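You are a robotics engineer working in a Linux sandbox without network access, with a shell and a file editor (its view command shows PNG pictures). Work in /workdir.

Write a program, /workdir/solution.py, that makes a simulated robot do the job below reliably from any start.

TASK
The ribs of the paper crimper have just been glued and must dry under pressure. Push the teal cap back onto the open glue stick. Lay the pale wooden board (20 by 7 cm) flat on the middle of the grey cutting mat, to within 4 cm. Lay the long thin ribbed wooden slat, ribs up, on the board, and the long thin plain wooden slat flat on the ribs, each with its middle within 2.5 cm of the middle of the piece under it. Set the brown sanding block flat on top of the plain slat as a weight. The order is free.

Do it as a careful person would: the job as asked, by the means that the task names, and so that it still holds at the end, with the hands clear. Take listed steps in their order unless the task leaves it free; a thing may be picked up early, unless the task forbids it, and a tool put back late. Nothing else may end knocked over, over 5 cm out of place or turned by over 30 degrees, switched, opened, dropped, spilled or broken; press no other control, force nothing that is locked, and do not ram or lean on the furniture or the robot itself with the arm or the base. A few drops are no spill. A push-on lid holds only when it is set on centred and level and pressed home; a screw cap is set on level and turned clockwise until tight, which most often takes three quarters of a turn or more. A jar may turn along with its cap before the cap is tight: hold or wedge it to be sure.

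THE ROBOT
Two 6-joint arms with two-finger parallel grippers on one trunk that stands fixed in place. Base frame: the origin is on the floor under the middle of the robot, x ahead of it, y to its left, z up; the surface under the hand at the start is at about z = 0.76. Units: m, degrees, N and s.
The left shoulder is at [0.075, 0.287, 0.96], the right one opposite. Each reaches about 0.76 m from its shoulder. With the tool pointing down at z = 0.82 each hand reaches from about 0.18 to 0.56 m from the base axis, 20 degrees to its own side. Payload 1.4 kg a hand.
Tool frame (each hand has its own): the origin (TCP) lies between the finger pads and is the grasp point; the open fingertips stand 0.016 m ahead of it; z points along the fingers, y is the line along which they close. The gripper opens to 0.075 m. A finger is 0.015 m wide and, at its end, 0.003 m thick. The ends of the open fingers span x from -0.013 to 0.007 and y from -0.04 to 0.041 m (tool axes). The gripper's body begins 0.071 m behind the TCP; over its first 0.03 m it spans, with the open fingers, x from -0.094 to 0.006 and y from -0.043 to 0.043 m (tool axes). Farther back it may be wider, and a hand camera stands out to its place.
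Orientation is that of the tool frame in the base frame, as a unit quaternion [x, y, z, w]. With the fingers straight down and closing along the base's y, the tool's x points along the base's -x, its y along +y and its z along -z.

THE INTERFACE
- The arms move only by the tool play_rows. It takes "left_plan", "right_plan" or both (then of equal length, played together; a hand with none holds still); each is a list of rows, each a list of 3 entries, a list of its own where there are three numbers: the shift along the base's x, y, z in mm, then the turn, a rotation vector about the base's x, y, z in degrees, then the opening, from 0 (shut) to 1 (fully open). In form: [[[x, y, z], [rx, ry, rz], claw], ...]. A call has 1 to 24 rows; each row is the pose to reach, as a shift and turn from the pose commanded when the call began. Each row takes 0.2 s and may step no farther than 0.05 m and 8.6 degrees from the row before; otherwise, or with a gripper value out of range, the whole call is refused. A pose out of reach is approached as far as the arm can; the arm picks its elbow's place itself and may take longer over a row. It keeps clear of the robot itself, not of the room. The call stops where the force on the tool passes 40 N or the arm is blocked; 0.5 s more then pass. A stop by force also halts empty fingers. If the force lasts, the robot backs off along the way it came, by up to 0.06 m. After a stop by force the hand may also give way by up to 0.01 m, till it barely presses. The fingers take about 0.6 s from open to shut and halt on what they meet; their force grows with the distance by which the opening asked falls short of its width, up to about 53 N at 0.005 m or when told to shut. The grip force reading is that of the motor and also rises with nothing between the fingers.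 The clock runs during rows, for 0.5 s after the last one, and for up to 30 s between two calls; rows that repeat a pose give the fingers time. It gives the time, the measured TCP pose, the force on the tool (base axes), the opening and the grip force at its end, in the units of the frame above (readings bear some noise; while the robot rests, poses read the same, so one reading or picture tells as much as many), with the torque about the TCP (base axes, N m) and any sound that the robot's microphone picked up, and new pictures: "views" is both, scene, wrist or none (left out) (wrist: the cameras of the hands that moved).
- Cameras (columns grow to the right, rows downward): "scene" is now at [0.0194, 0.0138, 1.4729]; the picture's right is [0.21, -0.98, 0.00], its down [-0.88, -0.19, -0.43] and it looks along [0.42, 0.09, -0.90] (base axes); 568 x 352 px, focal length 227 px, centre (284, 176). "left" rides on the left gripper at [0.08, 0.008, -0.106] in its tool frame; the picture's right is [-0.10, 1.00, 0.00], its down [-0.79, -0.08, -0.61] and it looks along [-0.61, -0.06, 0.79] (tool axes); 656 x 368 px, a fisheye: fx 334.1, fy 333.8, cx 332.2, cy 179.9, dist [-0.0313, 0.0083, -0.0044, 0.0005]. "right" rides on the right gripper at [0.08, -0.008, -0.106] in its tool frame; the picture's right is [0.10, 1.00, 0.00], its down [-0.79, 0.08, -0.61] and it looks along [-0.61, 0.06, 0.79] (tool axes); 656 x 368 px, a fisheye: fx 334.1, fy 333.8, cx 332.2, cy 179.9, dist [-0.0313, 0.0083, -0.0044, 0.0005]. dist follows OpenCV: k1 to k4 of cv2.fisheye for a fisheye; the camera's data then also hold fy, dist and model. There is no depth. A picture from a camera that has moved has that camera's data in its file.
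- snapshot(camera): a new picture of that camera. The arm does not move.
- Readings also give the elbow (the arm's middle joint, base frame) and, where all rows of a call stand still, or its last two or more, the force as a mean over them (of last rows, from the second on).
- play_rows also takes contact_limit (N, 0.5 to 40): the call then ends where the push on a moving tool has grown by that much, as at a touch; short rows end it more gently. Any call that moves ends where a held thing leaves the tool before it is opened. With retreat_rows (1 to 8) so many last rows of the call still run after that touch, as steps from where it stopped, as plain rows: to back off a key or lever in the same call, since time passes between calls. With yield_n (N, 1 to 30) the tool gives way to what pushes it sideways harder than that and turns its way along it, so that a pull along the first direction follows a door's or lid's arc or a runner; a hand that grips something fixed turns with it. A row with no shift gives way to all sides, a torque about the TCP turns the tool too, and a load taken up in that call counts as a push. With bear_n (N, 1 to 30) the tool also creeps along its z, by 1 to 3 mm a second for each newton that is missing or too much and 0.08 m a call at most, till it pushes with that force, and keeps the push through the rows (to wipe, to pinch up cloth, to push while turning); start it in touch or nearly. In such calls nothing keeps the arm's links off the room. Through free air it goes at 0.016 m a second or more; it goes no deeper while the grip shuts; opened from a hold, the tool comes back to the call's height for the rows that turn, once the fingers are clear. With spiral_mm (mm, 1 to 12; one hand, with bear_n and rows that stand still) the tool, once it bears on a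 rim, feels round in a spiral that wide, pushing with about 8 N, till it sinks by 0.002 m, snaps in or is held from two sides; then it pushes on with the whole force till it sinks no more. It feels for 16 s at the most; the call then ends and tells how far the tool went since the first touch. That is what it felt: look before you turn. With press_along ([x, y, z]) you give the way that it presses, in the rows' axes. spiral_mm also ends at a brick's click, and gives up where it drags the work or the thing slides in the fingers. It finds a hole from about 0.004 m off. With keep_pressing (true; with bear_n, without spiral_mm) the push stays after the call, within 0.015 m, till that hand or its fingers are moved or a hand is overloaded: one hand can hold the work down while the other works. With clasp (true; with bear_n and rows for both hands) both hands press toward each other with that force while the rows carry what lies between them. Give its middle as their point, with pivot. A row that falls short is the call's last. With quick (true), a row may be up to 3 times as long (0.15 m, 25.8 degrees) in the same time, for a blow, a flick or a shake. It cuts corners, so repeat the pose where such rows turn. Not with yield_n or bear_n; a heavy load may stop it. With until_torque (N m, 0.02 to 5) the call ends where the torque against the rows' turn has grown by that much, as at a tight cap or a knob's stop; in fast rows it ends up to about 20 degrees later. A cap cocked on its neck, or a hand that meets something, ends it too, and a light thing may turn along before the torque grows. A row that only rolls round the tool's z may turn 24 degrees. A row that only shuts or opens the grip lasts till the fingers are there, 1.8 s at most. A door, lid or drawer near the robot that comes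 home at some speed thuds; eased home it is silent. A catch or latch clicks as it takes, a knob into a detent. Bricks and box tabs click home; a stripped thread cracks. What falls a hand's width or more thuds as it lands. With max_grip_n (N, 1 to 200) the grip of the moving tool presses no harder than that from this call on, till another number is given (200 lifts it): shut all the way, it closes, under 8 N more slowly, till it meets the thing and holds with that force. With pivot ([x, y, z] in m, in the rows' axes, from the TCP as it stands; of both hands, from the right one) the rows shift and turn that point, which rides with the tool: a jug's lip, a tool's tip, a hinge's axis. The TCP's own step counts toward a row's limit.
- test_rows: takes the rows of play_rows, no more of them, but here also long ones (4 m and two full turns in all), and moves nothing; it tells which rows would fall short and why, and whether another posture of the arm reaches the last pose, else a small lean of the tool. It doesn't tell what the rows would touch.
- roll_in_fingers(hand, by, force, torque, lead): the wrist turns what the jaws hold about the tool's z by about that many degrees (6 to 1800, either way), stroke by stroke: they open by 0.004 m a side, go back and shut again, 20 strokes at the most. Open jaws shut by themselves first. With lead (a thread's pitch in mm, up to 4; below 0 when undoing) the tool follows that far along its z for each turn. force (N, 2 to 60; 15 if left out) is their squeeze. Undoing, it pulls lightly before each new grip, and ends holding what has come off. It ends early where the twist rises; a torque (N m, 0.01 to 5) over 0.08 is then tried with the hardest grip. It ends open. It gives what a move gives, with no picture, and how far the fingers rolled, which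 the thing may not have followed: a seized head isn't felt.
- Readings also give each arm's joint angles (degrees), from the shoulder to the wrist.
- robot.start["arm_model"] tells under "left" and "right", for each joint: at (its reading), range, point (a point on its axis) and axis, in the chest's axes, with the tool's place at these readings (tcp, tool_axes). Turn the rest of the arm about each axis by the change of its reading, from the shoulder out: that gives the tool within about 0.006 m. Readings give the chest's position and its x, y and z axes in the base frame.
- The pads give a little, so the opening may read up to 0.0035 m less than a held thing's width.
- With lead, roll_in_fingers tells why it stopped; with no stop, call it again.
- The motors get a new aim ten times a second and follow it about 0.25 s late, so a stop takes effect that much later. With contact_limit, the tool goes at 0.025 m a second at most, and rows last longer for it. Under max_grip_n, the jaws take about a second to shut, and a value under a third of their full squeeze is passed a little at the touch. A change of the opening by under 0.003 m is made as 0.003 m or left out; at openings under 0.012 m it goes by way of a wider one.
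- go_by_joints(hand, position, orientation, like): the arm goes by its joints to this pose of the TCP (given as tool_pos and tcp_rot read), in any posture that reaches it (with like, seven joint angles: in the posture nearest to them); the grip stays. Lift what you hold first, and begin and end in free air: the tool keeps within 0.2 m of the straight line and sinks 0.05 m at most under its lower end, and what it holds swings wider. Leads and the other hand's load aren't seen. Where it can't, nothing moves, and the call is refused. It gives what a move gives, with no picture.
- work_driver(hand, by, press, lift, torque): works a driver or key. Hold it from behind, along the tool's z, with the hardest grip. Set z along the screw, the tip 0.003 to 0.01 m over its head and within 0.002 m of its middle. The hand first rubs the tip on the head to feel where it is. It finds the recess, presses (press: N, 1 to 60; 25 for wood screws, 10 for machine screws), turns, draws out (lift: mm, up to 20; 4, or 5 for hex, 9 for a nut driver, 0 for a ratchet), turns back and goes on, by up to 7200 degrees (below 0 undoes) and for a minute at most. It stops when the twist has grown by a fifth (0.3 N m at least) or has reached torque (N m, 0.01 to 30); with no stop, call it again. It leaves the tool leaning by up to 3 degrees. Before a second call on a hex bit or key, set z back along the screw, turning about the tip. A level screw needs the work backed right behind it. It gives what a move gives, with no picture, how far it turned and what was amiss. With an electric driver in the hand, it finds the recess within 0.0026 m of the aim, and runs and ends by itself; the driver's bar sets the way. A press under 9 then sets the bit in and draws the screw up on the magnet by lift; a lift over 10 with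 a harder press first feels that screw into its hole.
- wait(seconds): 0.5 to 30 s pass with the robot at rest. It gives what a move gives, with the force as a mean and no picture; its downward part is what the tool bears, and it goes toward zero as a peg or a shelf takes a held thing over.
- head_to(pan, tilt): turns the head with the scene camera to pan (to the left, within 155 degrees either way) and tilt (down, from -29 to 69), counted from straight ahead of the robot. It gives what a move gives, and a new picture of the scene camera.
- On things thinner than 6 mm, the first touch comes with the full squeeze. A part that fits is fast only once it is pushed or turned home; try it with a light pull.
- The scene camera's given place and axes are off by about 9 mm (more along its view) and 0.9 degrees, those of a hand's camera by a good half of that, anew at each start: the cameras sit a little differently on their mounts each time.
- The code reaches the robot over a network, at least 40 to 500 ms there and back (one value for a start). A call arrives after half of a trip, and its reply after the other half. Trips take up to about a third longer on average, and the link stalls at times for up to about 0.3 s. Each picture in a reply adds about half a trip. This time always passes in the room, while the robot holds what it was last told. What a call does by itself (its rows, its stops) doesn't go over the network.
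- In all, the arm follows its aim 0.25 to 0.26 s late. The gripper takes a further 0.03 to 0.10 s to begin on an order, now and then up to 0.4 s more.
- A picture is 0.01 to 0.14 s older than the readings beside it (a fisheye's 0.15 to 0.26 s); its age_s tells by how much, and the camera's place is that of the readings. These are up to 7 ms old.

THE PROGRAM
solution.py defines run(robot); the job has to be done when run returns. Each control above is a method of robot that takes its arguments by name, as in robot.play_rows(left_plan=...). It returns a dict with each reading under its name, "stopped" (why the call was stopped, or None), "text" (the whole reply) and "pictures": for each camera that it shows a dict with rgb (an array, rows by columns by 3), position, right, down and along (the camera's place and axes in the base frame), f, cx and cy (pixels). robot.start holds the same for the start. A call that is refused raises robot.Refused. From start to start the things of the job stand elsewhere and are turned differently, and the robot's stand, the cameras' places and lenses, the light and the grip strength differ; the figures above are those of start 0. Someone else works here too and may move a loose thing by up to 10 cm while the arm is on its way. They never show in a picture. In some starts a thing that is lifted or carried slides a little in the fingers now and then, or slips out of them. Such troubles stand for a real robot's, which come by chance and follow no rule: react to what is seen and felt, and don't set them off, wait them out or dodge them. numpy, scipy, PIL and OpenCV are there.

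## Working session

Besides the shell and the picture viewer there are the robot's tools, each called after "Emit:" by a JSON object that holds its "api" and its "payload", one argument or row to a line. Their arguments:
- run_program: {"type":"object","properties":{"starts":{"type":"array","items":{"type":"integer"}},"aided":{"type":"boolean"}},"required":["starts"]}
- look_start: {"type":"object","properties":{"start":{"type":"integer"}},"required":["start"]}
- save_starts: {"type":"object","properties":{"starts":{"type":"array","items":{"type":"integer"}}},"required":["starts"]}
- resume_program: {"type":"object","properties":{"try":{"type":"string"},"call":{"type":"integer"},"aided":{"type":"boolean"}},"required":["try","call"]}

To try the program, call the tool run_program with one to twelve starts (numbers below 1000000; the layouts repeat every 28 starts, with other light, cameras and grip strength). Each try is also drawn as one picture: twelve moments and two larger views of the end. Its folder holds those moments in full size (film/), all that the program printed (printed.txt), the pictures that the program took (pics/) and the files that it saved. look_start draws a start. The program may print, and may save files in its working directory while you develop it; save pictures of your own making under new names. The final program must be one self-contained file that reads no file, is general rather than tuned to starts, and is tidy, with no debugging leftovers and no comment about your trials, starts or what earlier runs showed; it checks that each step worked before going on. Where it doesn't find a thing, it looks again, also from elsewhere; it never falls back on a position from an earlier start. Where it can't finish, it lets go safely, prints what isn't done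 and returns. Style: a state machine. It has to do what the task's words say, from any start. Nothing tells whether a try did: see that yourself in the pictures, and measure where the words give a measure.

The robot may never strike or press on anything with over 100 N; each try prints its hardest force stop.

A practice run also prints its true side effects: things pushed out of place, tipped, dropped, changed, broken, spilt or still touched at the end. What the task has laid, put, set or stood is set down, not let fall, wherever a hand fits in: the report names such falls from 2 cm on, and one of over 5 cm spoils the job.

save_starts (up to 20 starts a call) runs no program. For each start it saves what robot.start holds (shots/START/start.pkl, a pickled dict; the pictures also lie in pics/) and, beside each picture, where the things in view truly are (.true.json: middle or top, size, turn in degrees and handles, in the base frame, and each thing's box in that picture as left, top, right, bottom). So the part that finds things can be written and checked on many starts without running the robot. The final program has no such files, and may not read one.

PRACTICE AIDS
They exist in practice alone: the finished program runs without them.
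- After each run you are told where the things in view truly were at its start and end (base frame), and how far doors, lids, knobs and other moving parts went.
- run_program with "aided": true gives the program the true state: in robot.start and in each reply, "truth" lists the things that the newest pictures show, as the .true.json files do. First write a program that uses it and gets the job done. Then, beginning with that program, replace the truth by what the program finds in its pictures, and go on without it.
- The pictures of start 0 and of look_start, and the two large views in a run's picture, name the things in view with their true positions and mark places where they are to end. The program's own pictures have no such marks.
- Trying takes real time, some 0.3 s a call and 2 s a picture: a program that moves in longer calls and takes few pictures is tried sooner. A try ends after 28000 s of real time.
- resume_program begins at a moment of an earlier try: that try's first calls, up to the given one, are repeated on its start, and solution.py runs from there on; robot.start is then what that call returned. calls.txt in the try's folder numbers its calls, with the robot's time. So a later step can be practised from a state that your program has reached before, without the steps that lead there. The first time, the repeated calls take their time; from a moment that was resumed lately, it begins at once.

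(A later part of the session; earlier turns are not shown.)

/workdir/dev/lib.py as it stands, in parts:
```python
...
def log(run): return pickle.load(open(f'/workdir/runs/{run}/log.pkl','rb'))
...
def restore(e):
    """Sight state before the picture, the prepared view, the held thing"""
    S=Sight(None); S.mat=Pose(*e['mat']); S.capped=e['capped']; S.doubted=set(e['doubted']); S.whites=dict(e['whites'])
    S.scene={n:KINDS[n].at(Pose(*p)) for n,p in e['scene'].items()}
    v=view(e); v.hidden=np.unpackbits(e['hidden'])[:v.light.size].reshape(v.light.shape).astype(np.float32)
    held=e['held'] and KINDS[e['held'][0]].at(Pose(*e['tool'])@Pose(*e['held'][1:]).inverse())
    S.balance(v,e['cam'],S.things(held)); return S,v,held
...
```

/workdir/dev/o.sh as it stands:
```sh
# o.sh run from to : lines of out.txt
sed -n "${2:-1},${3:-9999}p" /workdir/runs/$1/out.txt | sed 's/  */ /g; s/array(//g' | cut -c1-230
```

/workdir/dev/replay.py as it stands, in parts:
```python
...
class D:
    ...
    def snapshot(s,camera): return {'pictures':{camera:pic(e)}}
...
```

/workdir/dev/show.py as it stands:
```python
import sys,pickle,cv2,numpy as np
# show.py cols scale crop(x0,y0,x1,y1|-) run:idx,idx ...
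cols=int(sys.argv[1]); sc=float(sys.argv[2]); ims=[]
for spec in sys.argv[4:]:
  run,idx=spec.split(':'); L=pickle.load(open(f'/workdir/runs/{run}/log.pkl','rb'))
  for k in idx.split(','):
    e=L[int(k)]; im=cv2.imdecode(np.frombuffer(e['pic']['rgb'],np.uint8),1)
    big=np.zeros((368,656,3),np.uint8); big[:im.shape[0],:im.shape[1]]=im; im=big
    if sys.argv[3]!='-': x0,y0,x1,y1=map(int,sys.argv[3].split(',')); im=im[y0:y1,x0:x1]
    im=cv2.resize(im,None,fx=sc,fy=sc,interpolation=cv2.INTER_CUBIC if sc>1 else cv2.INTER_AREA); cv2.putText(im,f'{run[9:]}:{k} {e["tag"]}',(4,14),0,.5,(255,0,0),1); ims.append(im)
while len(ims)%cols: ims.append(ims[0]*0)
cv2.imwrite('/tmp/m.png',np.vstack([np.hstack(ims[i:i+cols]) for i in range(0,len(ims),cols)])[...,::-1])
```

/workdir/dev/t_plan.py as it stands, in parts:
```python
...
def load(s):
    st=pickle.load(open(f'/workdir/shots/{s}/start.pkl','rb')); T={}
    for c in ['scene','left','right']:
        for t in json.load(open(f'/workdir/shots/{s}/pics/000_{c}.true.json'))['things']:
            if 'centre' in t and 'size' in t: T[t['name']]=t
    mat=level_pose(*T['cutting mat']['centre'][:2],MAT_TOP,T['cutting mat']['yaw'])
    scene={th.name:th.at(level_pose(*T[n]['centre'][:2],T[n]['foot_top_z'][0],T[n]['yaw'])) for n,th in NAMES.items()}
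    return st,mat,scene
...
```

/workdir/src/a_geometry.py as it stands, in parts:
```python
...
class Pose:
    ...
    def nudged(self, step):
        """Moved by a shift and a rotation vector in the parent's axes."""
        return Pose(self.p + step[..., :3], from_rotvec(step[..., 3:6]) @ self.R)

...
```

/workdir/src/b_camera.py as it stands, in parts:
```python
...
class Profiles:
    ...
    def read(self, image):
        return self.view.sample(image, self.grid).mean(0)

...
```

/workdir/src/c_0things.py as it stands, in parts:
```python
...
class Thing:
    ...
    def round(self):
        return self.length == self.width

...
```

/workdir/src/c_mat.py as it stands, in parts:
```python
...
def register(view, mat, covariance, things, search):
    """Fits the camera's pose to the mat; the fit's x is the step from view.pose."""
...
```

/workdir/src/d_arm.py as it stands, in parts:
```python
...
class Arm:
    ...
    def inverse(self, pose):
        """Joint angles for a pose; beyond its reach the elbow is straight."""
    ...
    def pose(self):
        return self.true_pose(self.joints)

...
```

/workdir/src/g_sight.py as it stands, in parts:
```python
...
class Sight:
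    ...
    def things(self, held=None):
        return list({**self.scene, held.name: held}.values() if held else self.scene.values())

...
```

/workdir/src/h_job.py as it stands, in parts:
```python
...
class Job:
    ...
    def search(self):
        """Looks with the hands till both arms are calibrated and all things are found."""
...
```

Emit:
{"api": "resume_program", "payload": {
  "try": "023_start70",
  "call": 160,
  "aided": true
}}

```text
start 70: the program ran to its end; ended at 369 s after 9 calls; force stops 0; side effects: crimper base is still touched; picture: runs/024_start70/film.png
truly, at the start (base frame, m): glue stick middle [0.415, 0.029, 0.806], turned -59.0 degrees; scrap board middle [0.494, -0.153, 0.768], turned -112.0 degrees; cutting mat top [0.517, 0.019, 0.762], turned -45.0 degrees; three-rib crimper slat middle [0.772, -0.161, 0.762], turned 45.0 degrees; spare slat middle [0.43, 0.228, 0.762], turned 45.0 degrees; sanding block middle [0.602, 0.157, 0.777], turned 83.0 degrees; glue stick cap middle [0.332, -0.021, 0.774], turned -45.0 degrees; cutting mat middle [0.517, 0.019, 0.761], turned -45.0 degrees
truly, at the end (base frame, m): glue stick middle [0.415, 0.029, 0.806], turned -59.0 degrees; scrap board middle [0.515, 0.003, 0.768], turned -160.0 degrees; cutting mat top [0.517, 0.019, 0.762], turned -45.0 degrees; three-rib crimper slat middle [0.514, 0.008, 0.776], turned 19.0 degrees; spare slat middle [0.519, -0.005, 0.778], turned 19.0 degrees; sanding block middle [0.602, 0.157, 0.777], turned 83.0 degrees; cutting mat middle [0.517, 0.019, 0.761], turned -45.0 degrees; glue stick cap middle [0.415, 0.029, 0.844], turned -106.0 degrees; ballpoint pen middle [0.7, -0.37, 0.768], turned -144.0 degrees
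start [0.5195, -0.004, 0.7959] [-10.9, 8.4, 0.3] 0.0183 [('scrap', [0.517, -0.004, 0.768], -159.0, 0), ('three', [0.516, 0.0, 0.776], 20.0, 0), ('spare', [0.519, -0.006, 0.781], 20.0, 1)]
0.021 [0.5195, -0.0042, 0.7962] [-4.9, 3.0, 0.3] 0.0213 [('scrap', [0.515, 0.0, 0.768], -159.0, 0), ('three', [0.516, 0.003, 0.776], 19.0, 0), ('spare', [0.52, -0.007, 0.779], 20.0, 21)]
0.025 [0.5186, -0.0029, 0.796] [-5.8, 4.4, 0.4] 0.0253 [('scrap', [0.515, 0.0, 0.768], -159.0, 0), ('three', [0.515, 0.004, 0.776], 19.0, 0), ('spare', [0.52, -0.007, 0.779], 20.0, 18)]
0.03 [0.5183, -0.0042, 0.7967] [-0.2, -0.1, -0.2] 0.0303 [('scrap', [0.515, 0.001, 0.768], -160.0, 0), ('three', [0.515, 0.006, 0.776], 19.0, 0), ('spare', [0.519, -0.007, 0.779], 19.0, 17)]
0.038 [0.5189, -0.0047, 0.7968] [1.6, -2.1, 0.7] 0.0382 [('scrap', [0.515, 0.003, 0.768], -160.0, 0), ('three', [0.514, 0.008, 0.776], 19.0, 0), ('spare', [0.519, -0.005, 0.778], 19.0, 16)]
```

```bash
cd /workdir; cat > solution.py <<'E'
def run(robot):
    def show(tag, r):
        s = robot.snapshot(camera="left")
        T = {t['name']: t for t in s.get('truth') or [] if 'centre' in t}
        print(tag, r['time_s'], r['left_tool_pos'], r['left_wrist_force'], r['left_joint angles'], r['left_opening'], [(n[:5], T[n]['centre'], T[n]['yaw'], T[n].get('tilt')) for n in ('scrap board', 'three-rib crimper slat', 'spare slat') if n in T])
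    show('start', robot.start)
    for o in range(3):
        show(o, robot.wait(seconds=1))
E
```

```text
(no output)
```

Emit:
{"api": "resume_program", "payload": {
  "try": "023_start70",
  "call": 159,
  "aided": true
}}

```text
start 70: the program ran to its end; ended at 366 s after 7 calls; force stops 0; side effects: crimper base is still touched; spare slat is still touched; picture: runs/025_start70/film.png
truly, at the start (base frame, m): glue stick middle [0.415, 0.029, 0.806], turned -59.0 degrees; scrap board middle [0.494, -0.153, 0.768], turned -112.0 degrees; cutting mat top [0.517, 0.019, 0.762], turned -45.0 degrees; three-rib crimper slat middle [0.772, -0.161, 0.762], turned 45.0 degrees; spare slat middle [0.43, 0.228, 0.762], turned 45.0 degrees; sanding block middle [0.602, 0.157, 0.777], turned 83.0 degrees; glue stick cap middle [0.332, -0.021, 0.774], turned -45.0 degrees; cutting mat middle [0.517, 0.019, 0.761], turned -45.0 degrees
truly, at the end (base frame, m): glue stick middle [0.415, 0.029, 0.806], turned -59.0 degrees; scrap board middle [0.517, -0.006, 0.768], turned -160.0 degrees; cutting mat top [0.517, 0.019, 0.762], turned -45.0 degrees; three-rib crimper slat middle [0.517, -0.002, 0.777], turned 19.0 degrees; spare slat middle [0.519, -0.005, 0.781], turned 20.0 degrees; sanding block middle [0.602, 0.157, 0.777], turned 83.0 degrees; cutting mat middle [0.517, 0.019, 0.761], turned -45.0 degrees; glue stick cap middle [0.415, 0.029, 0.844], turned -106.0 degrees; ballpoint pen middle [0.7, -0.37, 0.768], turned -144.0 degrees
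start 360.1 [0.5186, -0.0032, 0.7973] [-2.2, 0.9, 1.6] [37.2, 66.0, 0.0, 44.8, 54.5, 114.5, 55.6] 0.0183 [('scrap', [0.517, -0.006, 0.768], -160.0, 0), ('three', [0.517, -0.002, 0.776], 19.0, 0), ('spare', [0.518, -0.005, 0.781], 20.0, 1)]
0 362.1 [0.5186, -0.0032, 0.7972] [-1.7, 0.0, 1.6] [37.2, 66.1, 0.0, 44.8, 54.5, 114.5, 55.6] 0.0183 [('scrap', [0.517, -0.006, 0.768], -160.0, 0), ('three', [0.517, -0.002, 0.777], 19.0, 0), ('spare', [0.518, -0.005, 0.781], 20.0, 1)]
1 364.0 [0.5187, -0.0032, 0.797] [-1.2, -0.1, 2.0] [37.2, 66.1, 0.0, 44.8, 54.4, 114.5, 55.6] 0.0183 [('scrap', [0.517, -0.006, 0.768], -160.0, 0), ('three', [0.517, -0.002, 0.777], 19.0, 0), ('spare', [0.519, -0.005, 0.781], 20.0, 0)]
2 365.8 [0.5189, -0.0032, 0.797] [-1.6, 0.6, 2.8] [37.2, 66.1, 0.0, 44.8, 54.4, 114.5, 55.6] 0.0183 [('scrap', [0.517, -0.006, 0.768], -160.0, 0), ('three', [0.517, -0.002, 0.777], 19.0, 0), ('spare', [0.519, -0.005, 0.781], 20.0, 0)]
```

```bash
cd /workdir; cat > dev/t_setdown.py <<'E'
import pickle,sys,re,numpy as np
for run in sys.argv[1:]:
    L=pickle.load(open(f'/workdir/runs/{run}/log.pkl','rb')); txt=open(f'/workdir/runs/{run}/out.txt').read().split('\n'); out=[]
    for k,e in enumerate(L[:-1]):
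        if e['tag']=='set_down' and e['held'] and 'slat' in e['held'][0] and e['T']:
            i=next(i for i,l in enumerate(txt) if l.startswith(f'   look {k} '))
            ez=re.search(r'\*\w+ ?\[(.*?)\]',txt[i]).group(1).split(); tz=re.search(r'\[(.*?)\]',txt[i+1]).group(1).split()
            d=[np.hypot(*np.subtract(L[k+1]['T'][n]['centre'],e['T'][n]['centre'])[:2])*1e3 for n in ('scrap board','three-rib crimper slat','spare slat')]
            me=1 if 'ribbed' in e['held'][0] else 2
            out.append(f"{e['held'][0][0]} ez{float(ez[2]):+.1f} tl{float(ez[4]):.0f} tz{float(tz[2]):+.1f} mv "+' '.join('%.0f'%x for x in d[:me+1]))
    print(run[4:].ljust(8),' | '.join(out))
E
python3 dev/t_setdown.py $(ls runs | grep '^02[0123]')
```

```text
start34  r ez+1.3 tl1 tz+1.1 mv 4 4 | p ez-1.3 tl1 tz-1.8 mv 0 1 0
start38  r ez+0.8 tl1 tz+0.3 mv 1 1 | p ez-2.3 tl1 tz-3.0 mv 1 0 4
start39  r ez+1.2 tl1 tz-0.2 mv 0 2 | p ez-2.3 tl1 tz-1.9 mv 0 0 4Traceback (most recent call last):
  File "/workdir/dev/t_setdown.py", line 7, in <module>
    ez=re.search(r'\*\w+ ?\[(.*?)\]',txt[i]).group(1).split(); tz=re.search(r'\[(.*?)\]',txt[i+1]).group(1).split()
                                                                  ^^^^^^^^^^^^^^^^^^^^^^^^^^^^^^^^^^^^^^
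AttributeError: 'NoneType' object has no attribute 'group'
```

```bash
cd /workdir; sed -i "s/ez=re.search/if not txt[i+1].startswith('   touch'): continue\n            ez=re.search/" dev/t_setdown.py; python3 dev/t_setdown.py $(ls runs | grep '^02[0123]')
```

```text
start34  r ez+1.3 tl1 tz+1.1 mv 4 4 | p ez-1.3 tl1 tz-1.8 mv 0 1 0
start38  r ez+0.8 tl1 tz+0.3 mv 1 1 | p ez-2.3 tl1 tz-3.0 mv 1 0 4
start39  r ez+1.2 tl1 tz-0.2 mv 0 2 | p ez-2.3 tl1 tz-1.9 mv 0 0 4
start41  r ez+0.0 tl1 tz+0.8 mv 2 1 | r ez+0.0 tl0 tz+0.4 mv 4 3 | r ez+0.3 tl1 tz+0.5 mv 0 0 | r ez+0.7 tl0 tz+1.1 mv 2 3 | p ez-0.6 tl7 tz-0.8 mv 4 4 2
start42  r ez-0.1 tl1 tz-0.8 mv 0 2 | p ez-0.6 tl1 tz-1.5 mv 0 0 1
start43  r ez+0.4 tl0 tz-0.0 mv 0 4 | p ez-2.1 tl1 tz-2.2 mv 0 1 2
start44  r ez+0.5 tl1 tz-0.0 mv 2 4 | p ez-2.1 tl1 tz-3.3 mv 0 0 4
start45  r ez+1.1 tl1 tz+0.8 mv 0 3 | p ez-0.9 tl0 tz-0.9 mv 0 0 0
start46  r ez+1.6 tl1 tz+1.0 mv 0 3 | p ez-0.1 tl1 tz+0.1 mv 0 0 1
start47  r ez+1.2 tl0 tz+0.8 mv 7 6 | p ez-1.8 tl1 tz-1.9 mv 0 0 1
start48  r ez+1.7 tl1 tz+0.2 mv 4 6 | p ez-0.5 tl0 tz-1.0 mv 0 0 1
start49  r ez+0.5 tl0 tz-0.2 mv 0 1 | p ez-1.2 tl1 tz-1.6 mv 0 0 3
start41  r ez+1.0 tl0 tz+0.9 mv 0 1 | p ez-1.7 tl1 tz-2.5 mv 0 1 3
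start50  r ez+1.2 tl1 tz+0.4 mv 1 6 | p ez-2.5 tl1 tz-2.5 mv 0 1 1
start51  r ez+0.6 tl0 tz+0.6 mv 1 1 | p ez-1.2 tl1 tz-1.8 mv 0 1 2
start52  r ez+1.6 tl1 tz+0.9 mv 9 8 | p ez-0.7 tl0 tz-1.0 mv 0 0 2
start53  r ez+0.9 tl0 tz+0.9 mv 5 4 | p ez-1.6 tl1 tz-1.8 mv 0 1 1
start54  r ez+0.4 tl1 tz+0.1 mv 0 1 | p ez-3.5 tl3 tz+0.1 mv 0 2 1
start55  r ez+0.7 tl0 tz-0.3 mv 5 6
start61  r ez+1.4 tl1 tz+0.2 mv 0 3 | p ez-1.2 tl0 tz-2.0 mv 0 0 2
start65  r ez-0.0 tl0 tz+0.2 mv 1 1 | p ez-1.3 tl0 tz-1.4 mv 0 0 1
start69  r ez+1.5 tl0 tz+0.7 mv 0 0 | p ez-1.6 tl1 tz-2.1 mv 0 0 2
start55  r ez+1.7 tl1 tz+0.4 mv 1 1 | p ez-1.9 tl1 tz-0.6 mv 0 1 8 | p ez+0.4 tl1 tz-0.4 mv 0 0 1
start56  r ez+1.4 tl0 tz+1.5 mv 0 0 | p ez-2.3 tl1 tz-2.4 mv 0 0 4
start57  r ez+0.7 tl0 tz-0.0 mv 3 4 | p ez-2.6 tl1 tz-2.6 mv 0 0 3
start58  r ez+1.3 tl1 tz+1.0 mv 0 1 | p ez-0.8 tl1 tz-0.4 mv 0 0 1
start59  r ez+0.7 tl1 tz+0.6 mv 0 1 | p ez-0.9 tl1 tz+0.3 mv 0 0 2
start60  r ez+1.1 tl1 tz+0.9 mv 3 2 | p ez-3.0 tl0 tz+0.1 mv 0 0 6
start62  r ez+1.0 tl1 tz+1.0 mv 2 1 | p ez-1.4 tl4 tz-1.2 mv 0 0 1
start63  r ez-1.5 tl2 tz+1.0 mv 0 0
start64  r ez+1.1 tl0 tz+0.4 mv 0 1 | p ez-2.3 tl1 tz-2.7 mv 0 1 6
start66  r ez+0.9 tl0 tz+0.1 mv 2 1 | p ez-2.0 tl0 tz-1.8 mv 0 1 4 | p ez-0.8 tl1 tz+0.4 mv 0 0 1
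start67  r ez+1.7 tl2 tz+0.3 mv 0 3 | p ez-2.6 tl1 tz-2.8 mv 0 1 1
start68  r ez+1.0 tl0 tz+0.6 mv 1 0 | p ez-1.4 tl0 tz-2.2 mv 0 1 3
start63  r ez+1.0 tl0 tz+0.7 mv 0 1 | p ez-1.2 tl1 tz-1.6 mv 0 0 3
start64  r ez+1.2 tl0 tz+1.0 mv 1 1 | p ez-2.6 tl1 tz-2.6 mv 0 0 1
start70  r ez-0.1 tl1 tz-0.5 mv 1 6 | p ez-1.8 tl1 tz-0.8 mv 10 15 6 | r ez+1.0 tl0 tz+2.4 mv 6 4
start71  r ez-0.9 tl1 tz-0.2 mv 2 1 | p ez-0.7 tl1 tz-2.4 mv 0 0 4
start72  r ez+0.2 tl0 tz-0.4 mv 1 3 | p ez-2.9 tl0 tz-3.2 mv 0 0 1
start73  r ez+1.8 tl1 tz+0.3 mv 4 6 | p ez-2.1 tl0 tz-2.2 mv 0 0 0
start74  r ez+1.1 tl1 tz+1.0 mv 3 3 | p ez-3.1 tl1 tz-3.4 mv 0 1 3
start75  r ez+1.7 tl1 tz-0.4 mv 0 3 | p ez-2.4 tl1 tz-2.4 mv 1 2 3
start78  r ez-0.0 tl0 tz-0.5 mv 1 2 | p ez-2.2 tl1 tz-2.5 mv 1 0 4
start79  r ez+0.3 tl0 tz+0.5 mv 0 1 | p ez-1.0 tl0 tz-2.0 mv 0 0 3
start80  r ez+0.7 tl1 tz+1.0 mv 5 5 | p ez-1.2 tl0 tz-2.0 mv 0 0 1
start82  r ez+1.4 tl1 tz+0.0 mv 0 2 | p ez-1.7 tl0 tz-2.2 mv 0 0 1
```

```bash
cd /workdir; sh dev/o.sh 023_start63 30 46; sed -n 108,128p runs/023_start63/calls.txt; sh dev/o.sh 023_start82 1 10; sh dev/o.sh 023_start82 64 72; cat dev/t_route.py; python3 dev/show.py 2 1 - 023_start82:$(grep -A3 '^== sanding block left tilt 45 lean 0' runs/023_start82/out.txt | awk '/look/{print $2}' | paste -sd,)
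```

```text
== ribbed slat right tilt 35 lean 0 off -66 cost 2.0 [ 0.654 -0.281 0.76 ] 45 -> [0.522 0.003 0.774] -10 9s t=217 call 96
 look 20 r appro 339/340 j2.3 *ribbed[-0.8 1.7 0.5 -0.1 0. ] 
 look 21 r appro 205/251 j4.6 *ribbed[-0.8 -2.3 0.5 0.1 0. ] 
 touch [ 3.9 -3.7 0.6] aim depth -6.1 F [ 8.3 -1. 1.9]
 look 22 r grasp 171/220 j3.4 *ribbed[-3.5 -4.2 1.7 0.6 1. ] op18.3 
!! carry Trouble('there is no way to carry the ribbed slat') call 117
 touch [ 3.1 -5.7 1.2] aim depth -9.0 F [3.4 0.1 1.2]
 HEARD/STOP survey None stopped in row 17 (right hand): the arm was blocked; the commanded pose is now the measured one 275.7 [[ 0.8, -0.3, 0.3]), [-3.7, -1.5, -2.3])] [0.075, 0.0381]
!! survey Trouble('the right arm was stopped: stopped in row 17 (right hand): the arm was blocked; the commanded pose is now the measured one') call 124
 look 23 s surve ribbed[ -0. -10. 0. 0. 0.] 
== ribbed slat right tilt 40 lean 0 off -66 cost 2.4 [ 0.659 -0.285 0.76 ] 45 -> [0.522 0.003 0.774] -10 27s t=283 call 126
 look 24 r appro 300/345 j10.0 ~ribbed8 *ribbed[ 2.2 -4.2 0.5 0.7 0. ] 
 look 25 r appro 224/231 j3.0 *ribbed[ 2.2 -2.9 0.5 0.2 0. ] 
 touch [ 2.8 -1.9 0.3] aim depth -13.6 F [ 1.4 -1.1 0.9]
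 look 26 r grasp 225/231 j1.4 *ribbed[ 3.7 -0. 1.4 -0.3 0. ] op18.3 
 look 27 r carry 199/201 j1.6 *ribbed[ 2.2 0.4 1. -0.1 1. ] op18.3 
 look 28 r carry 203/203 j1.7 *ribbed[ 0.9 -0.4 0.9 -0.6 1. ] op18.3 
108 248.3 s play_rows
109 249.5 s play_rows
110 250.7 s play_rows
111 251.9 s play_rows
112 253.8 s play_rows
113 255.4 s play_rows
114 256.8 s play_rows
115 257.9 s wait
116 258.9 s wait
117 259.0 s snapshot
118 262.5 s play_rows
119 264.2 s play_rows
120 265.4 s play_rows
121 266.8 s play_rows
122 268.2 s play_rows
123 270.4 s play_rows
124 275.7 s play_rows
125 281.6 s play_rows
126 282.7 s head_to
127 294.9 s play_rows
128 296.3 s play_rows
 look 0 s surve ['ribbed slat']
 look 1 s surve ['ribbed slat']
 look 2 s surve ['ribbed slat']
 look 3 s surve ['ribbed slat']
 look 4 s surve ['ribbed slat']
 look 5 r searc 315/332 j8.0 ['ribbed slat']
 look 6 l searc 383/393 j11.5 ['ribbed slat']
 look 7 r searc 327/328 j1.3 ['ribbed slat']
 look 8 l searc 381/393 j1.9 
== cap left tilt 20 lean 0 off -1 cost 0.2 [ 0.293 -0.046 0.762] -46 -> [0.505 0.068 0.832] 30 44s t=105 call 27
== sanding block left tilt 45 lean 0 off -28 cost 4.5 [0.605 0.116 0.762] -85 -> [ 0.461 -0.025 0.782] 0 1s t=443 call 190
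 look 45 l appro 388/389 j1.8 *sandin[-0.3 0.3 0. -0.4 0. ] 
 look 46 l appro 268/269 j1.7 *sandin[-0.1 0.3 0. -0.5 0. ] 
!! grasp Trouble('the sanding block is not held: the fingers are 0 mm apart') call 205
 look 47 s surve ~sandin91 
== sanding block left tilt 45 lean 6 off -28 cost 5.7 [0.645 0.045 0.762] -75 -> [0.573 0.171 0.762] -76 3s t=495 call 213
 look 48 l appro 286/286 j1.1 *sandin[-0.3 0.9 0. 0.3 0. ] 
 look 49 l appro 147/149 j1.2 *sandin[-0.3 -0.1 0. 0.3 0. ] 
 look 50 l grasp 87/89 j1.2 *sandin[-0.1 -1.2 -0.5 1.1 1. ] op63.6 
exec(open('/workdir/dev/lib.py').read())
run,k=sys.argv[1],int(sys.argv[2]); L=log(run); e=L[k]; e2=L[k+1]
st=pickle.load(open(f'/workdir/shots/{int(run.split("start")[1])%28}/start.pkl','rb')); a=Arm(e['cam'],st)
scene={n:KINDS[n].at(Pose(*p)) for n,p in e['scene'].items()}; th=scene[e['held'][0]]; g=Pose(*e['held'][1:]); mat=Pose(*e['mat'])
start,goal=Pose(*e['tool']),Pose(*e2['tool'])
way,c=carrying_route(Transfer(a,th,g,None,0),start,goal,scene.values(),mat); s=scene[STICK.name]
for i in range(0,31,2):
    p=way[i]@g.inverse(); t=th.at(p); pts=p.apply(th.cloud); j=s.gap(pts).argmin()
    print(i,way[i].p,tool_angles(way[i].R).round(),'gap %.0f over top %.0f lever %.0f'%(s.gap(pts).min()*1e3,(pts[j,2]-s.top)*1e3,norm(pts[j]-way[i].p)*1e3))
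```

View /tmp/m.png

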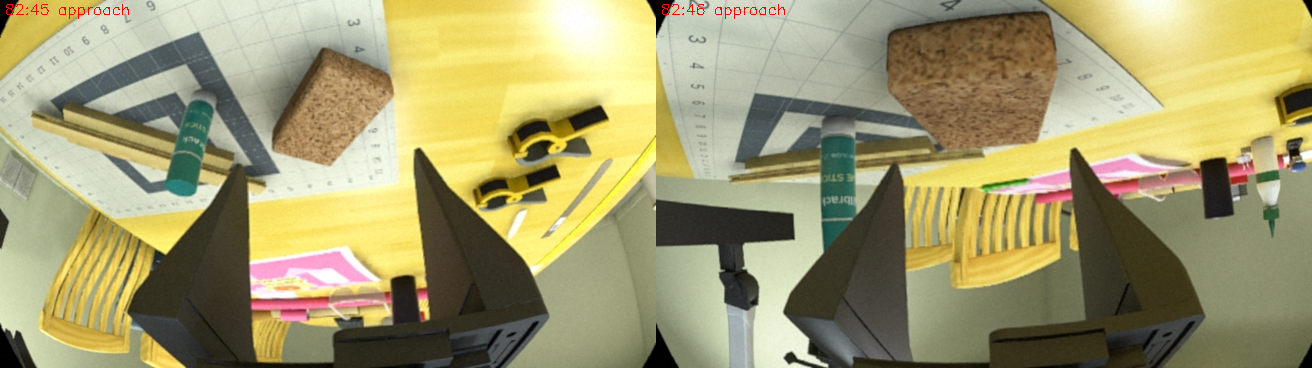

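```bash
cd /workdir; python3 dev/show.py 2 1 - 023_start63:20,21,22,23,24,25; ls runs/023_start63/film; python3 - <<'E'
import pickle,numpy as np
np.set_printoptions(precision=3,suppress=True)
for run,ks in (('023_start63',(20,21,22,24,25,26)),('022_start63',(20,21,22))):
  L=pickle.load(open(f'/workdir/runs/{run}/log.pkl','rb'))
  for k in ks:
    e=L[k]; print(run,k,e['tag'],e['joints'].round(1),e['tool'][0],e['T']['cutting mat']['centre'],e['T']['cutting mat']['yaw'],e['T']['three-rib crimper slat']['centre'])
E
```

```text
00_0s.png
01_35s.png
02_70s.png
03_97s.png
04_117s.png
05_171s.png
06_205s.png
07_257s.png
08_298s.png
09_376s.png
10_442s.png
11_512s.png
023_start63 20 approach [ -5.8  55.4  41.5  69.8  81.9 -32. ] [ 0.539 -0.342  0.9  ] [0.552, -0.017, 0.761] -45.0 [0.677, -0.294, 0.762]
023_start63 21 approach [ -7.7  73.   28.8  59.5  63.9 -52.2] [ 0.605 -0.33   0.819] [0.552, -0.017, 0.761] -45.0 [0.677, -0.294, 0.762]
023_start63 22 grasp [ -7.5  78.5  26.2  57.   63.  -52.5] [ 0.609 -0.328  0.782] [0.552, -0.017, 0.761] -45.0 [0.671, -0.291, 0.765]
023_start63 24 approach [ -6.   66.3  19.2  80.3  81.4 -31.8] [ 0.543 -0.345  0.905] [0.552, -0.017, 0.761] -45.0 [0.671, -0.289, 0.762]
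023_start63 25 approach [ -8.6  74.3  30.2  54.7  58.3 -51.1] [ 0.609 -0.325  0.81 ] [0.552, -0.017, 0.761] -45.0 [0.671, -0.289, 0.762]
023_start63 26 grasp [ -8.2  71.6  38.9  46.6  58.8 -51.1] [ 0.616 -0.324  0.797] [0.552, -0.017, 0.761] -45.0 [0.677, -0.292, 0.782]
022_start63 20 approach [ -6.   55.3  41.   70.1  82.  -32. ] [ 0.54  -0.344  0.903] [0.552, -0.017, 0.761] -45.0 [0.677, -0.294, 0.762]
022_start63 21 approach [ -7.7  72.2  30.5  57.7  63.9 -52.6] [ 0.608 -0.33   0.819] [0.552, -0.017, 0.761] -45.0 [0.677, -0.294, 0.762]
022_start63 22 grasp [ -7.7  74.4  30.5  55.2  63.7 -51.8] [ 0.609 -0.33   0.801] [0.552, -0.017, 0.761] -45.0 [0.677, -0.293, 0.786]
```

View /tmp/m.png

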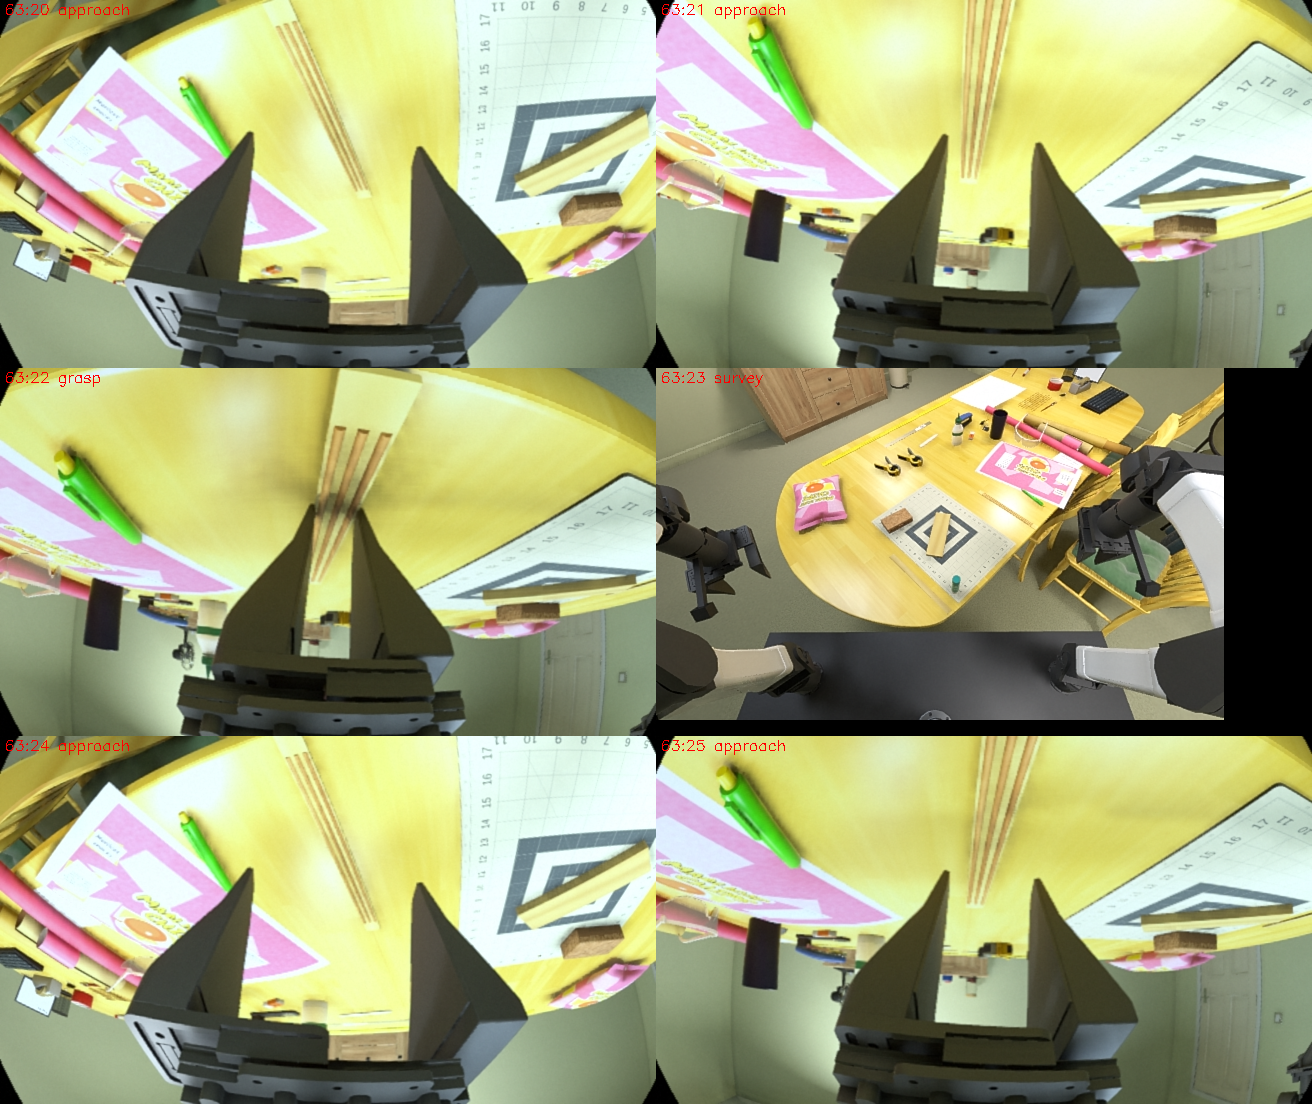

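View /workdir/runs/023_start63/film.png

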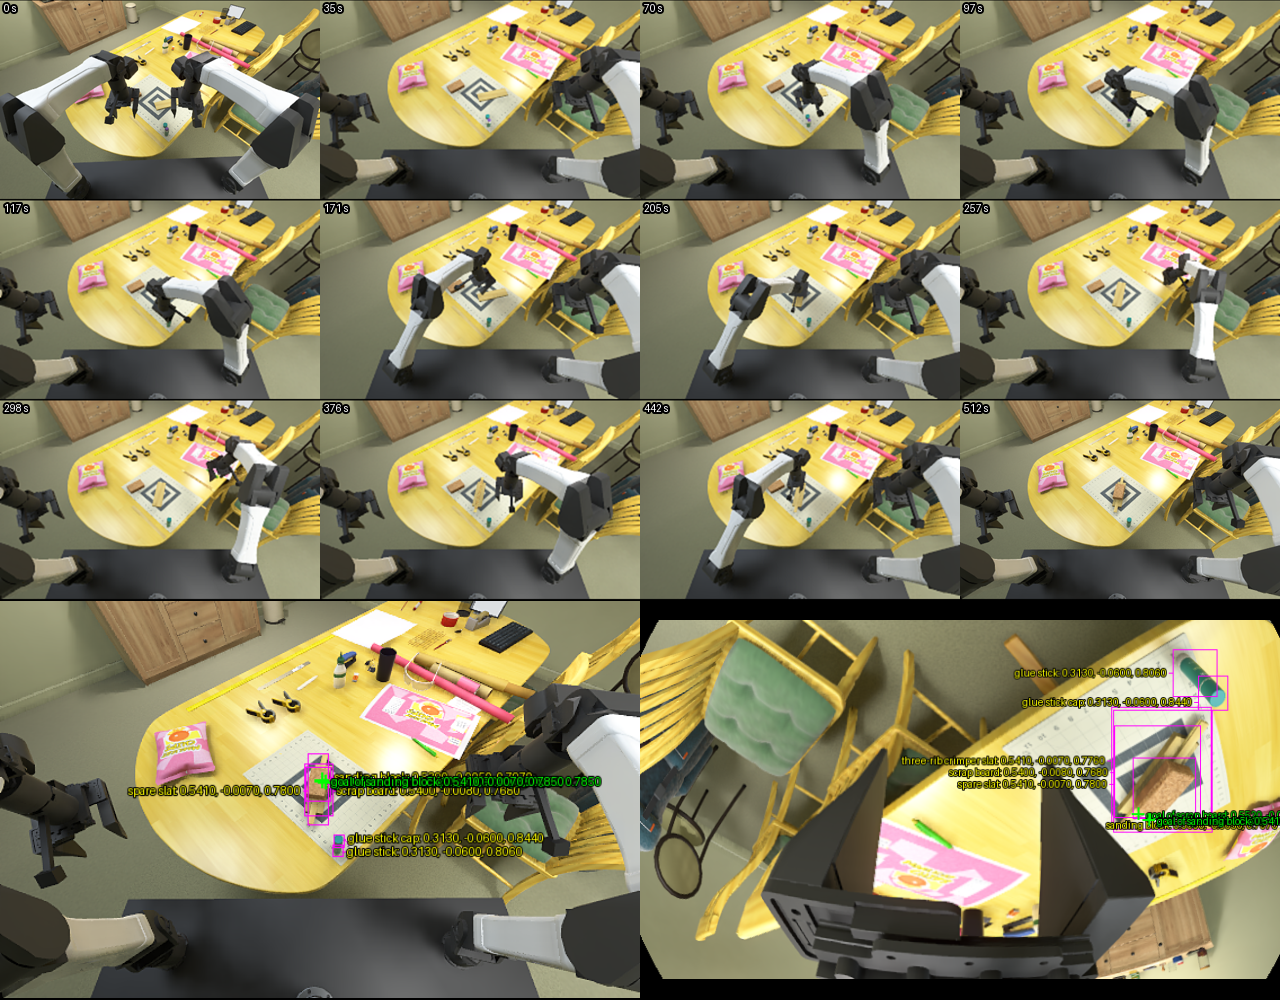

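```bash
cd /workdir; cat src/c_mat.py; sh dev/o.sh 022_start63 31 36; cat runs/02[0-3]*/out.txt | awk '/look/ && $5 ~ /\//{split($5,a,"/"); if(a[2]>0){s=int(a[1]/a[2]*20)/20; h[s]++}} END{for(k in h) print k,h[k]}' | sort -n; grep -H look runs/02[0-3]*/out.txt | awk '$6 ~ /\//{split($6,a,"/"); if(a[2]>0 && a[1]/a[2]<0.88) print substr($1,6,11),$3,$4,$5,$6,$7,$8,$9,$10,$11}' | head -50
```

```text
# ---------------------------------------------------------------- the mat as a landmark

INCH = 0.0254
SQUARE_EDGE, MAT_EDGE, GRID_LINE = range(3)
HEAD_DOUBT = np.diag(np.array([0.01] * 3 + [1.0] * 3) ** 2)


def mat_marks():
    """Points, normals (toward the lighter or yellower side) and kinds of the mat's edges and lines."""
    marks = []
    frames = [((k * INCH, k * INCH), (-1) ** k, SQUARE_EDGE) for k in (1, 2, 3, 4)] + [(MAT_HALF, 1, MAT_EDGE)]
    for across, along, i in ((X, Y, 0), (Y, X, 1)):
        for (half, polarity, kind), side in itertools.product(frames, (1, -1)):
            for s in np.arange(0.004 - half[1 - i], half[1 - i] - 0.003, 0.005):
                marks.append((side * half[i] * across + s * along, side * polarity * across, kind))
        lines, cells = ((5, 8), (8, 5))[i]
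        for line, cell in itertools.product(range(-lines, lines + 1), np.arange(-cells, cells) + 0.5):
            if max(abs(line), abs(cell)) > 4:
                marks += [(INCH * (line * across + (cell + s) * along), across, GRID_LINE) for s in (-0.2, 0.2)]
    return tuple(np.array(column) for column in zip(*marks))


MARK_POINTS, MARK_NORMALS, MARK_KINDS = mat_marks()


def mat_evidence(view):
    """Per pixel: looks like the mat's ground, like its dark print, like the table."""
    shown = view.hidden < 0.5
    bright = cv2.dilate(view.light * shown, np.ones((41, 41), np.uint8))
    relative = view.light / (cv2.GaussianBlur(bright, (0, 0), 12) + 1)
    classes = [(view.yellow < 0.3) & (relative > 0.72),
               (view.yellow < 0.08) & (relative < 0.62) & (relative > 0.2),
               view.yellow > 0.42]
    return (np.stack(classes, -1) & shown[..., None]).astype(np.float32)


def search_mat(view, guess, reach, yaws, scales, step=0.004):
    """Coarse search round a guess; gives the pose at which the mat appears, and its apparent scale."""
    radius = np.hypot(*MAT_HALF) if max(abs(yaw) for yaw in yaws) > 15 else MAT_HALF + 0.025
    half = np.broadcast_to(radius, 2)
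    ground = plane_grid(guess, *(half + reach), step)
    evidence = view.sample(mat_evidence(view), view.project(ground))
    best = (-np.inf,)
    for yaw, scale in itertools.product(yaws, scales):
        local = abs(plane_grid(level_pose(0, 0, 0, -yaw), *half, step)[..., :2]) / scale
        ring = local.max(-1) // INCH
        dark, inside = (ring == 1) | (ring == 3), (local < MAT_HALF).all(-1)
        rim = (local < MAT_HALF + 0.025).all(-1) & ~inside
        template = np.stack([np.select([dark, ring < 4, inside, rim], [-2, 1, 0.3, -0.5]),
                             np.select([dark, inside], [2, -2]),
                             np.select([inside, rim], [-0.3, 0.5])], -1).astype(np.float32)
        _, score, _, (column, row) = cv2.minMaxLoc(cv2.matchTemplate(evidence, template, cv2.TM_CCORR))
        if score > best[0]:
            middle = ground[row + template.shape[0] // 2, column + template.shape[1] // 2]
            best = (score, Pose(middle, guess.R @ turn(Z, yaw)), scale)
    return best[1:]


def register(view, mat, covariance, things, search):
    """Fits the camera's pose to the mat; the fit's x is the step from view.pose."""
    points, outward = mat.apply(MARK_POINTS), MARK_NORMALS @ mat.R.T
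    tangents = np.cross(outward, Z)
    uncovered = ~covered(view.pose.p, points, things, 0.005)
    start = None
    if search:
        apparent, scale = search_mat(view, mat, 0.08, (-6, -3, 0, 3, 6), (0.9, 0.95, 1, 1.05, 1.1))
        relative = apparent.inverse() @ view.pose
        start = (mat @ Pose(relative.p / scale, relative.R)).minus(view.pose)

    def marks_at(x, radius):
        pixels, normals, scale = image_normals(view, points, tangents, outward, view.pose.nudged(x))
        spacing = scale * INCH * 1000
        resolved = np.where(MARK_KINDS == GRID_LINE, (spacing > 12) & (radius in (2, 3)), spacing > 4)
        usable = view.shows(pixels) & uncovered & resolved
        kinds = MARK_KINDS[usable, None]

        def respond(scan):
            light, yellow = scan.read(view.light), scan.read(view.yellow)
            level = np.percentile(light, 90, axis=1, keepdims=True) + 10
            grey = [scan.at(yellow, k) < 0.33 for k in (-4, 0, 4)]
            return np.select([kinds == SQUARE_EDGE, kinds == MAT_EDGE],
                             [scan.rise(light) / level / 0.15 * (grey[0] & grey[2]), scan.rise(yellow) / 0.1 * grey[0]],
                             scan.dip(light) / level / 0.015 * grey[1])

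        return Marks(lambda y: view.project(points[usable], view.pose.nudged(y)), normals[usable], respond,
                     np.array([1.0, 0.5, 0.45])[kinds[:, 0]])

    return fit_edges(view, marks_at, covariance, POSE_STEPS, start)


def find_mat(view):
    """The mat's pose, taking the camera to be where it is said to be."""
    ahead = level_pose(*view.at_height(view.centre, MAT_TOP), 0)
    mat = search_mat(view, ahead, 0.25, range(-90, 90, 5), (1,), step=0.005)[0]
    fitted = view.pose.nudged(register(view, mat, HEAD_DOUBT, [], search=True).x)
    middle, first, second = view.at_height(view.project(mat.apply([0 * X, -0.1 * X, 0.1 * X]), fitted), MAT_TOP)
    return level_pose(*middle, bearing(second - first))


def mat_white(view, mat, things):
    """The colour in which the mat's ground appears; None if too little of it shows."""
    points = mat.apply(MARK_POINTS[MARK_KINDS == GRID_LINE] + [0.008, 0.008, 0])
    pixels = view.project(points)
    colours = view.sample(view.rgb, pixels)
    bare = view.shows(pixels) & ~covered(view.pose.p, points, things, 0.01) & (view.sample(view.yellow, pixels) < 0.25)
    colours = colours[bare & (colours.max(1) < 250)]
    return np.median(colours, 0) if len(colours) > 25 else None


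 look 20 r appro 338/340 j2.0 *ribbed[-2. 1.9 0.5 0.1 0. ] 
 look 21 r appro 245/246 j4.5 *ribbed[-2. -1.1 0.5 0. 0. ] 
 touch [ 1. -0.5 0.1] aim depth -3.0 F [-1.8 0.4 0.9]
 look 22 r grasp 232/236 j4.1 *ribbed[-4.2 -0.6 1.1 0.5 1. ] op18.3 
 look 23 r carry 225/227 j2.8 *ribbed[-3.2 0.6 -2.9 0.6 3. ] op18.3 
 look 24 r carry 238/240 j0.7 *ribbed[-3.5 0.3 -2.2 0.1 2. ] op18.3 
0.75 3
0.8 9
0.85 18
0.9 167
0.95 1745
1 710
020_start46 29 r appro 222/270 j0.4 ~board54 *board[-0.3 -0.5 0.
020_start47 47 l appro 150/177 j2.9 *sandin[ 0.2 -0.8 0.
020_start47 48 l appro 97/122 j1.9 *sandin[ 0.4 -0.7 0.
021_start50 21 r appro 138/162 j1.6 *ribbed[ 0.3 -1.1 0.5
021_start52 45 l appro 209/238 j0.6 *sandin[ 0.2 0.2 0.
021_start53 49 l appro 124/147 j2.6 *sandin[ 0.3 -0.2 0.
022_start55 30 r appro 149/184 j2.2 *ribbed[ 0.1 -2.3 0.5
022_start62 54 r appro 153/199 j1.9 ~sandin92 *sandin[-0.2 1.3 0.
022_start63 6 r carry 138/163 j1.3 *cap[-0.9 -0.2 0.5 0.
022_start67 13 r appro 207/256 j0.8 ~board79 *board[-0.1 -1. 0.
022_start68 50 l appro 228/267 j0.9 ~sandin90 *sandin[ 0.3 -0.1
023_start63 6 r carry 136/163 j1.4 *cap[-0.1 -0.5 0.3 0.
023_start63 21 r appro 205/251 j4.6 *ribbed[-0.8 -2.3 0.5 0.1
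023_start63 22 r grasp 171/220 j3.4 *ribbed[-3.5 -4.2 1.7 0.6
023_start63 24 r appro 300/345 j10.0 ~ribbed8 *ribbed[ 2.2 -4.2
023_start74 20 r appro 222/258 j0.4 ~board60 *board[-0.1 -0.5 0.
023_start75 41 l appro 145/165 j2.7 *sandin[ 0.4 -0.9 0.
023_start80 29 l appro 221/252 j2.1 *sandin[-0.6 -0. 0. 0.3
023_start80 40 l appro 187/222 j1.1 *sandin[-0.3 0.1 0. 0.4
```

```bash
cd /workdir; cat > /tmp/a.py <<'E'
exec(open('/workdir/dev/lib.py').read())
for run,ks in (('023_start63',(6,21,22,24,25)),('020_start47',(47,48)),('021_start50',(21,)),('021_start53',(49,)),('022_start55',(30,)),('023_start80',(29,40))):
  L=log(run)
  for k in ks:
    e=L[k]; S,v,held=restore(e); o=[]
    for s in (0.3,1,3):
        f=register(v,S.mat,np.diag(np.array([.002*s]*3+[.3*s]*3)**2),S.things(held),False); tip=v.pose@Pose(*e['mount']).inverse(); tip2=v.pose.nudged(f.x)@Pose(*e['mount']).inverse()
        o.append(f'{f.agreeing}/{f.expected}+{f.bonus} {((tip2.p-tip.p)*1e3).round(1)} {f.x[3:].round(1)}')
    print(run,k,*o,sep=' | ')
E
python3 /tmp/a.py
```

```text
023_start63 | 6 | 135/162+110 [ 0.1  0.  -0.1] [ 0.  0. -0.] | 135/162+109 [ 0.1  0.1 -0.1] [-0.  0. -0.] | 135/162+109 [ 0.1  0.1 -0.1] [-0.  0. -0.]
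023_start63 | 21 | 221/249+19 [-0.4  0.3  0. ] [-0.  -0.   0.1] | 249/251+19 [-1.5  2.2 -0.3] [-0.1 -0.1 -0.1] | 245/248+18 [-2.7  3.6 -1.6] [ 0.1 -0.2 -0.4]
023_start63 | 22 | 179/220+2 [-0.8  0.1 -0.1] [0.  0.  0.1] | 212/219+3 [-3.6  1.4 -0. ] [-0.2  0.4 -0. ] | 213/219+3 [-5.4  3.7 -1.5] [ 0.   0.3 -0.4]
023_start63 | 24 | 312/346+68 [-0.4  0.2 -0.2] [ 0.  0. -0.] | 343/344+66 [-1.7  1.9 -2.3] [ 0.1 -0.1 -0.3] | 342/342+66 [-2.   2.8 -4.5] [ 0.4 -0.2 -0.4]
023_start63 | 25 | 225/232+10 [-0.4  0.4  0. ] [-0.  0.  0.] | 227/231+12 [-0.4  2.5 -0.7] [ 0. -0.  0.] | 224/230+12 [-1.2  5.5 -2.7] [ 0.3 -0.  -0.2]
020_start47 | 47 | 149/177+118 [-0.1 -0.1  0.2] [-0.  0. -0.] | 149/177+118 [-0.2 -0.1  0.3] [ 0.  0. -0.] | 149/177+118 [-0.2 -0.2  0.4] [ 0.  0. -0.]
020_start47 | 48 | 98/123+104 [-0.1  0.   0.1] [-0. -0.  0.] | 98/123+104 [-0.1  0.   0.1] [-0. -0.  0.] | 98/123+105 [-0.1  0.1  0.1] [-0. -0.  0.]
021_start50 | 21 | 156/162+18 [-0.2  0.1 -0. ] [ 0.  -0.1  0. ] | 161/163+21 [-0.7  0.9 -0.5] [ 0.1 -0.2  0.2] | 161/162+22 [-0.6  1.4 -0.7] [ 0.2 -0.2  0.3]
021_start53 | 49 | 125/147+139 [-0.   0.   0.1] [-0.  0. -0.] | 124/147+139 [-0.   0.1  0.1] [-0.  0. -0.] | 124/147+139 [0.  0.2 0.1] [-0.1  0.  -0. ]
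022_start55 | 30 | 165/184+6 [-0.3  0.1  0.1] [ 0. -0.  0.] | 182/183+7 [-0.9  1.6  0.1] [ 0.1 -0.3  0.1] | 176/177+5 [-2.3  4.  -1.1] [ 0.3 -0.5 -0.1]
023_start80 | 29 | 221/251+124 [-0. -0.  0.] [ 0.  0. -0.] | 221/251+124 [-0. -0.  0.] [0. 0. 0.] | 221/251+124 [ 0.  -0.1  0.1] [0. 0. 0.]
023_start80 | 40 | 188/223+90 [-0. -0.  0.] [-0.  0. -0.] | 188/223+91 [-0.   0.   0.1] [-0.  0. -0.] | 188/223+92 [0.  0.  0.1] [-0.  0. -0.]
```

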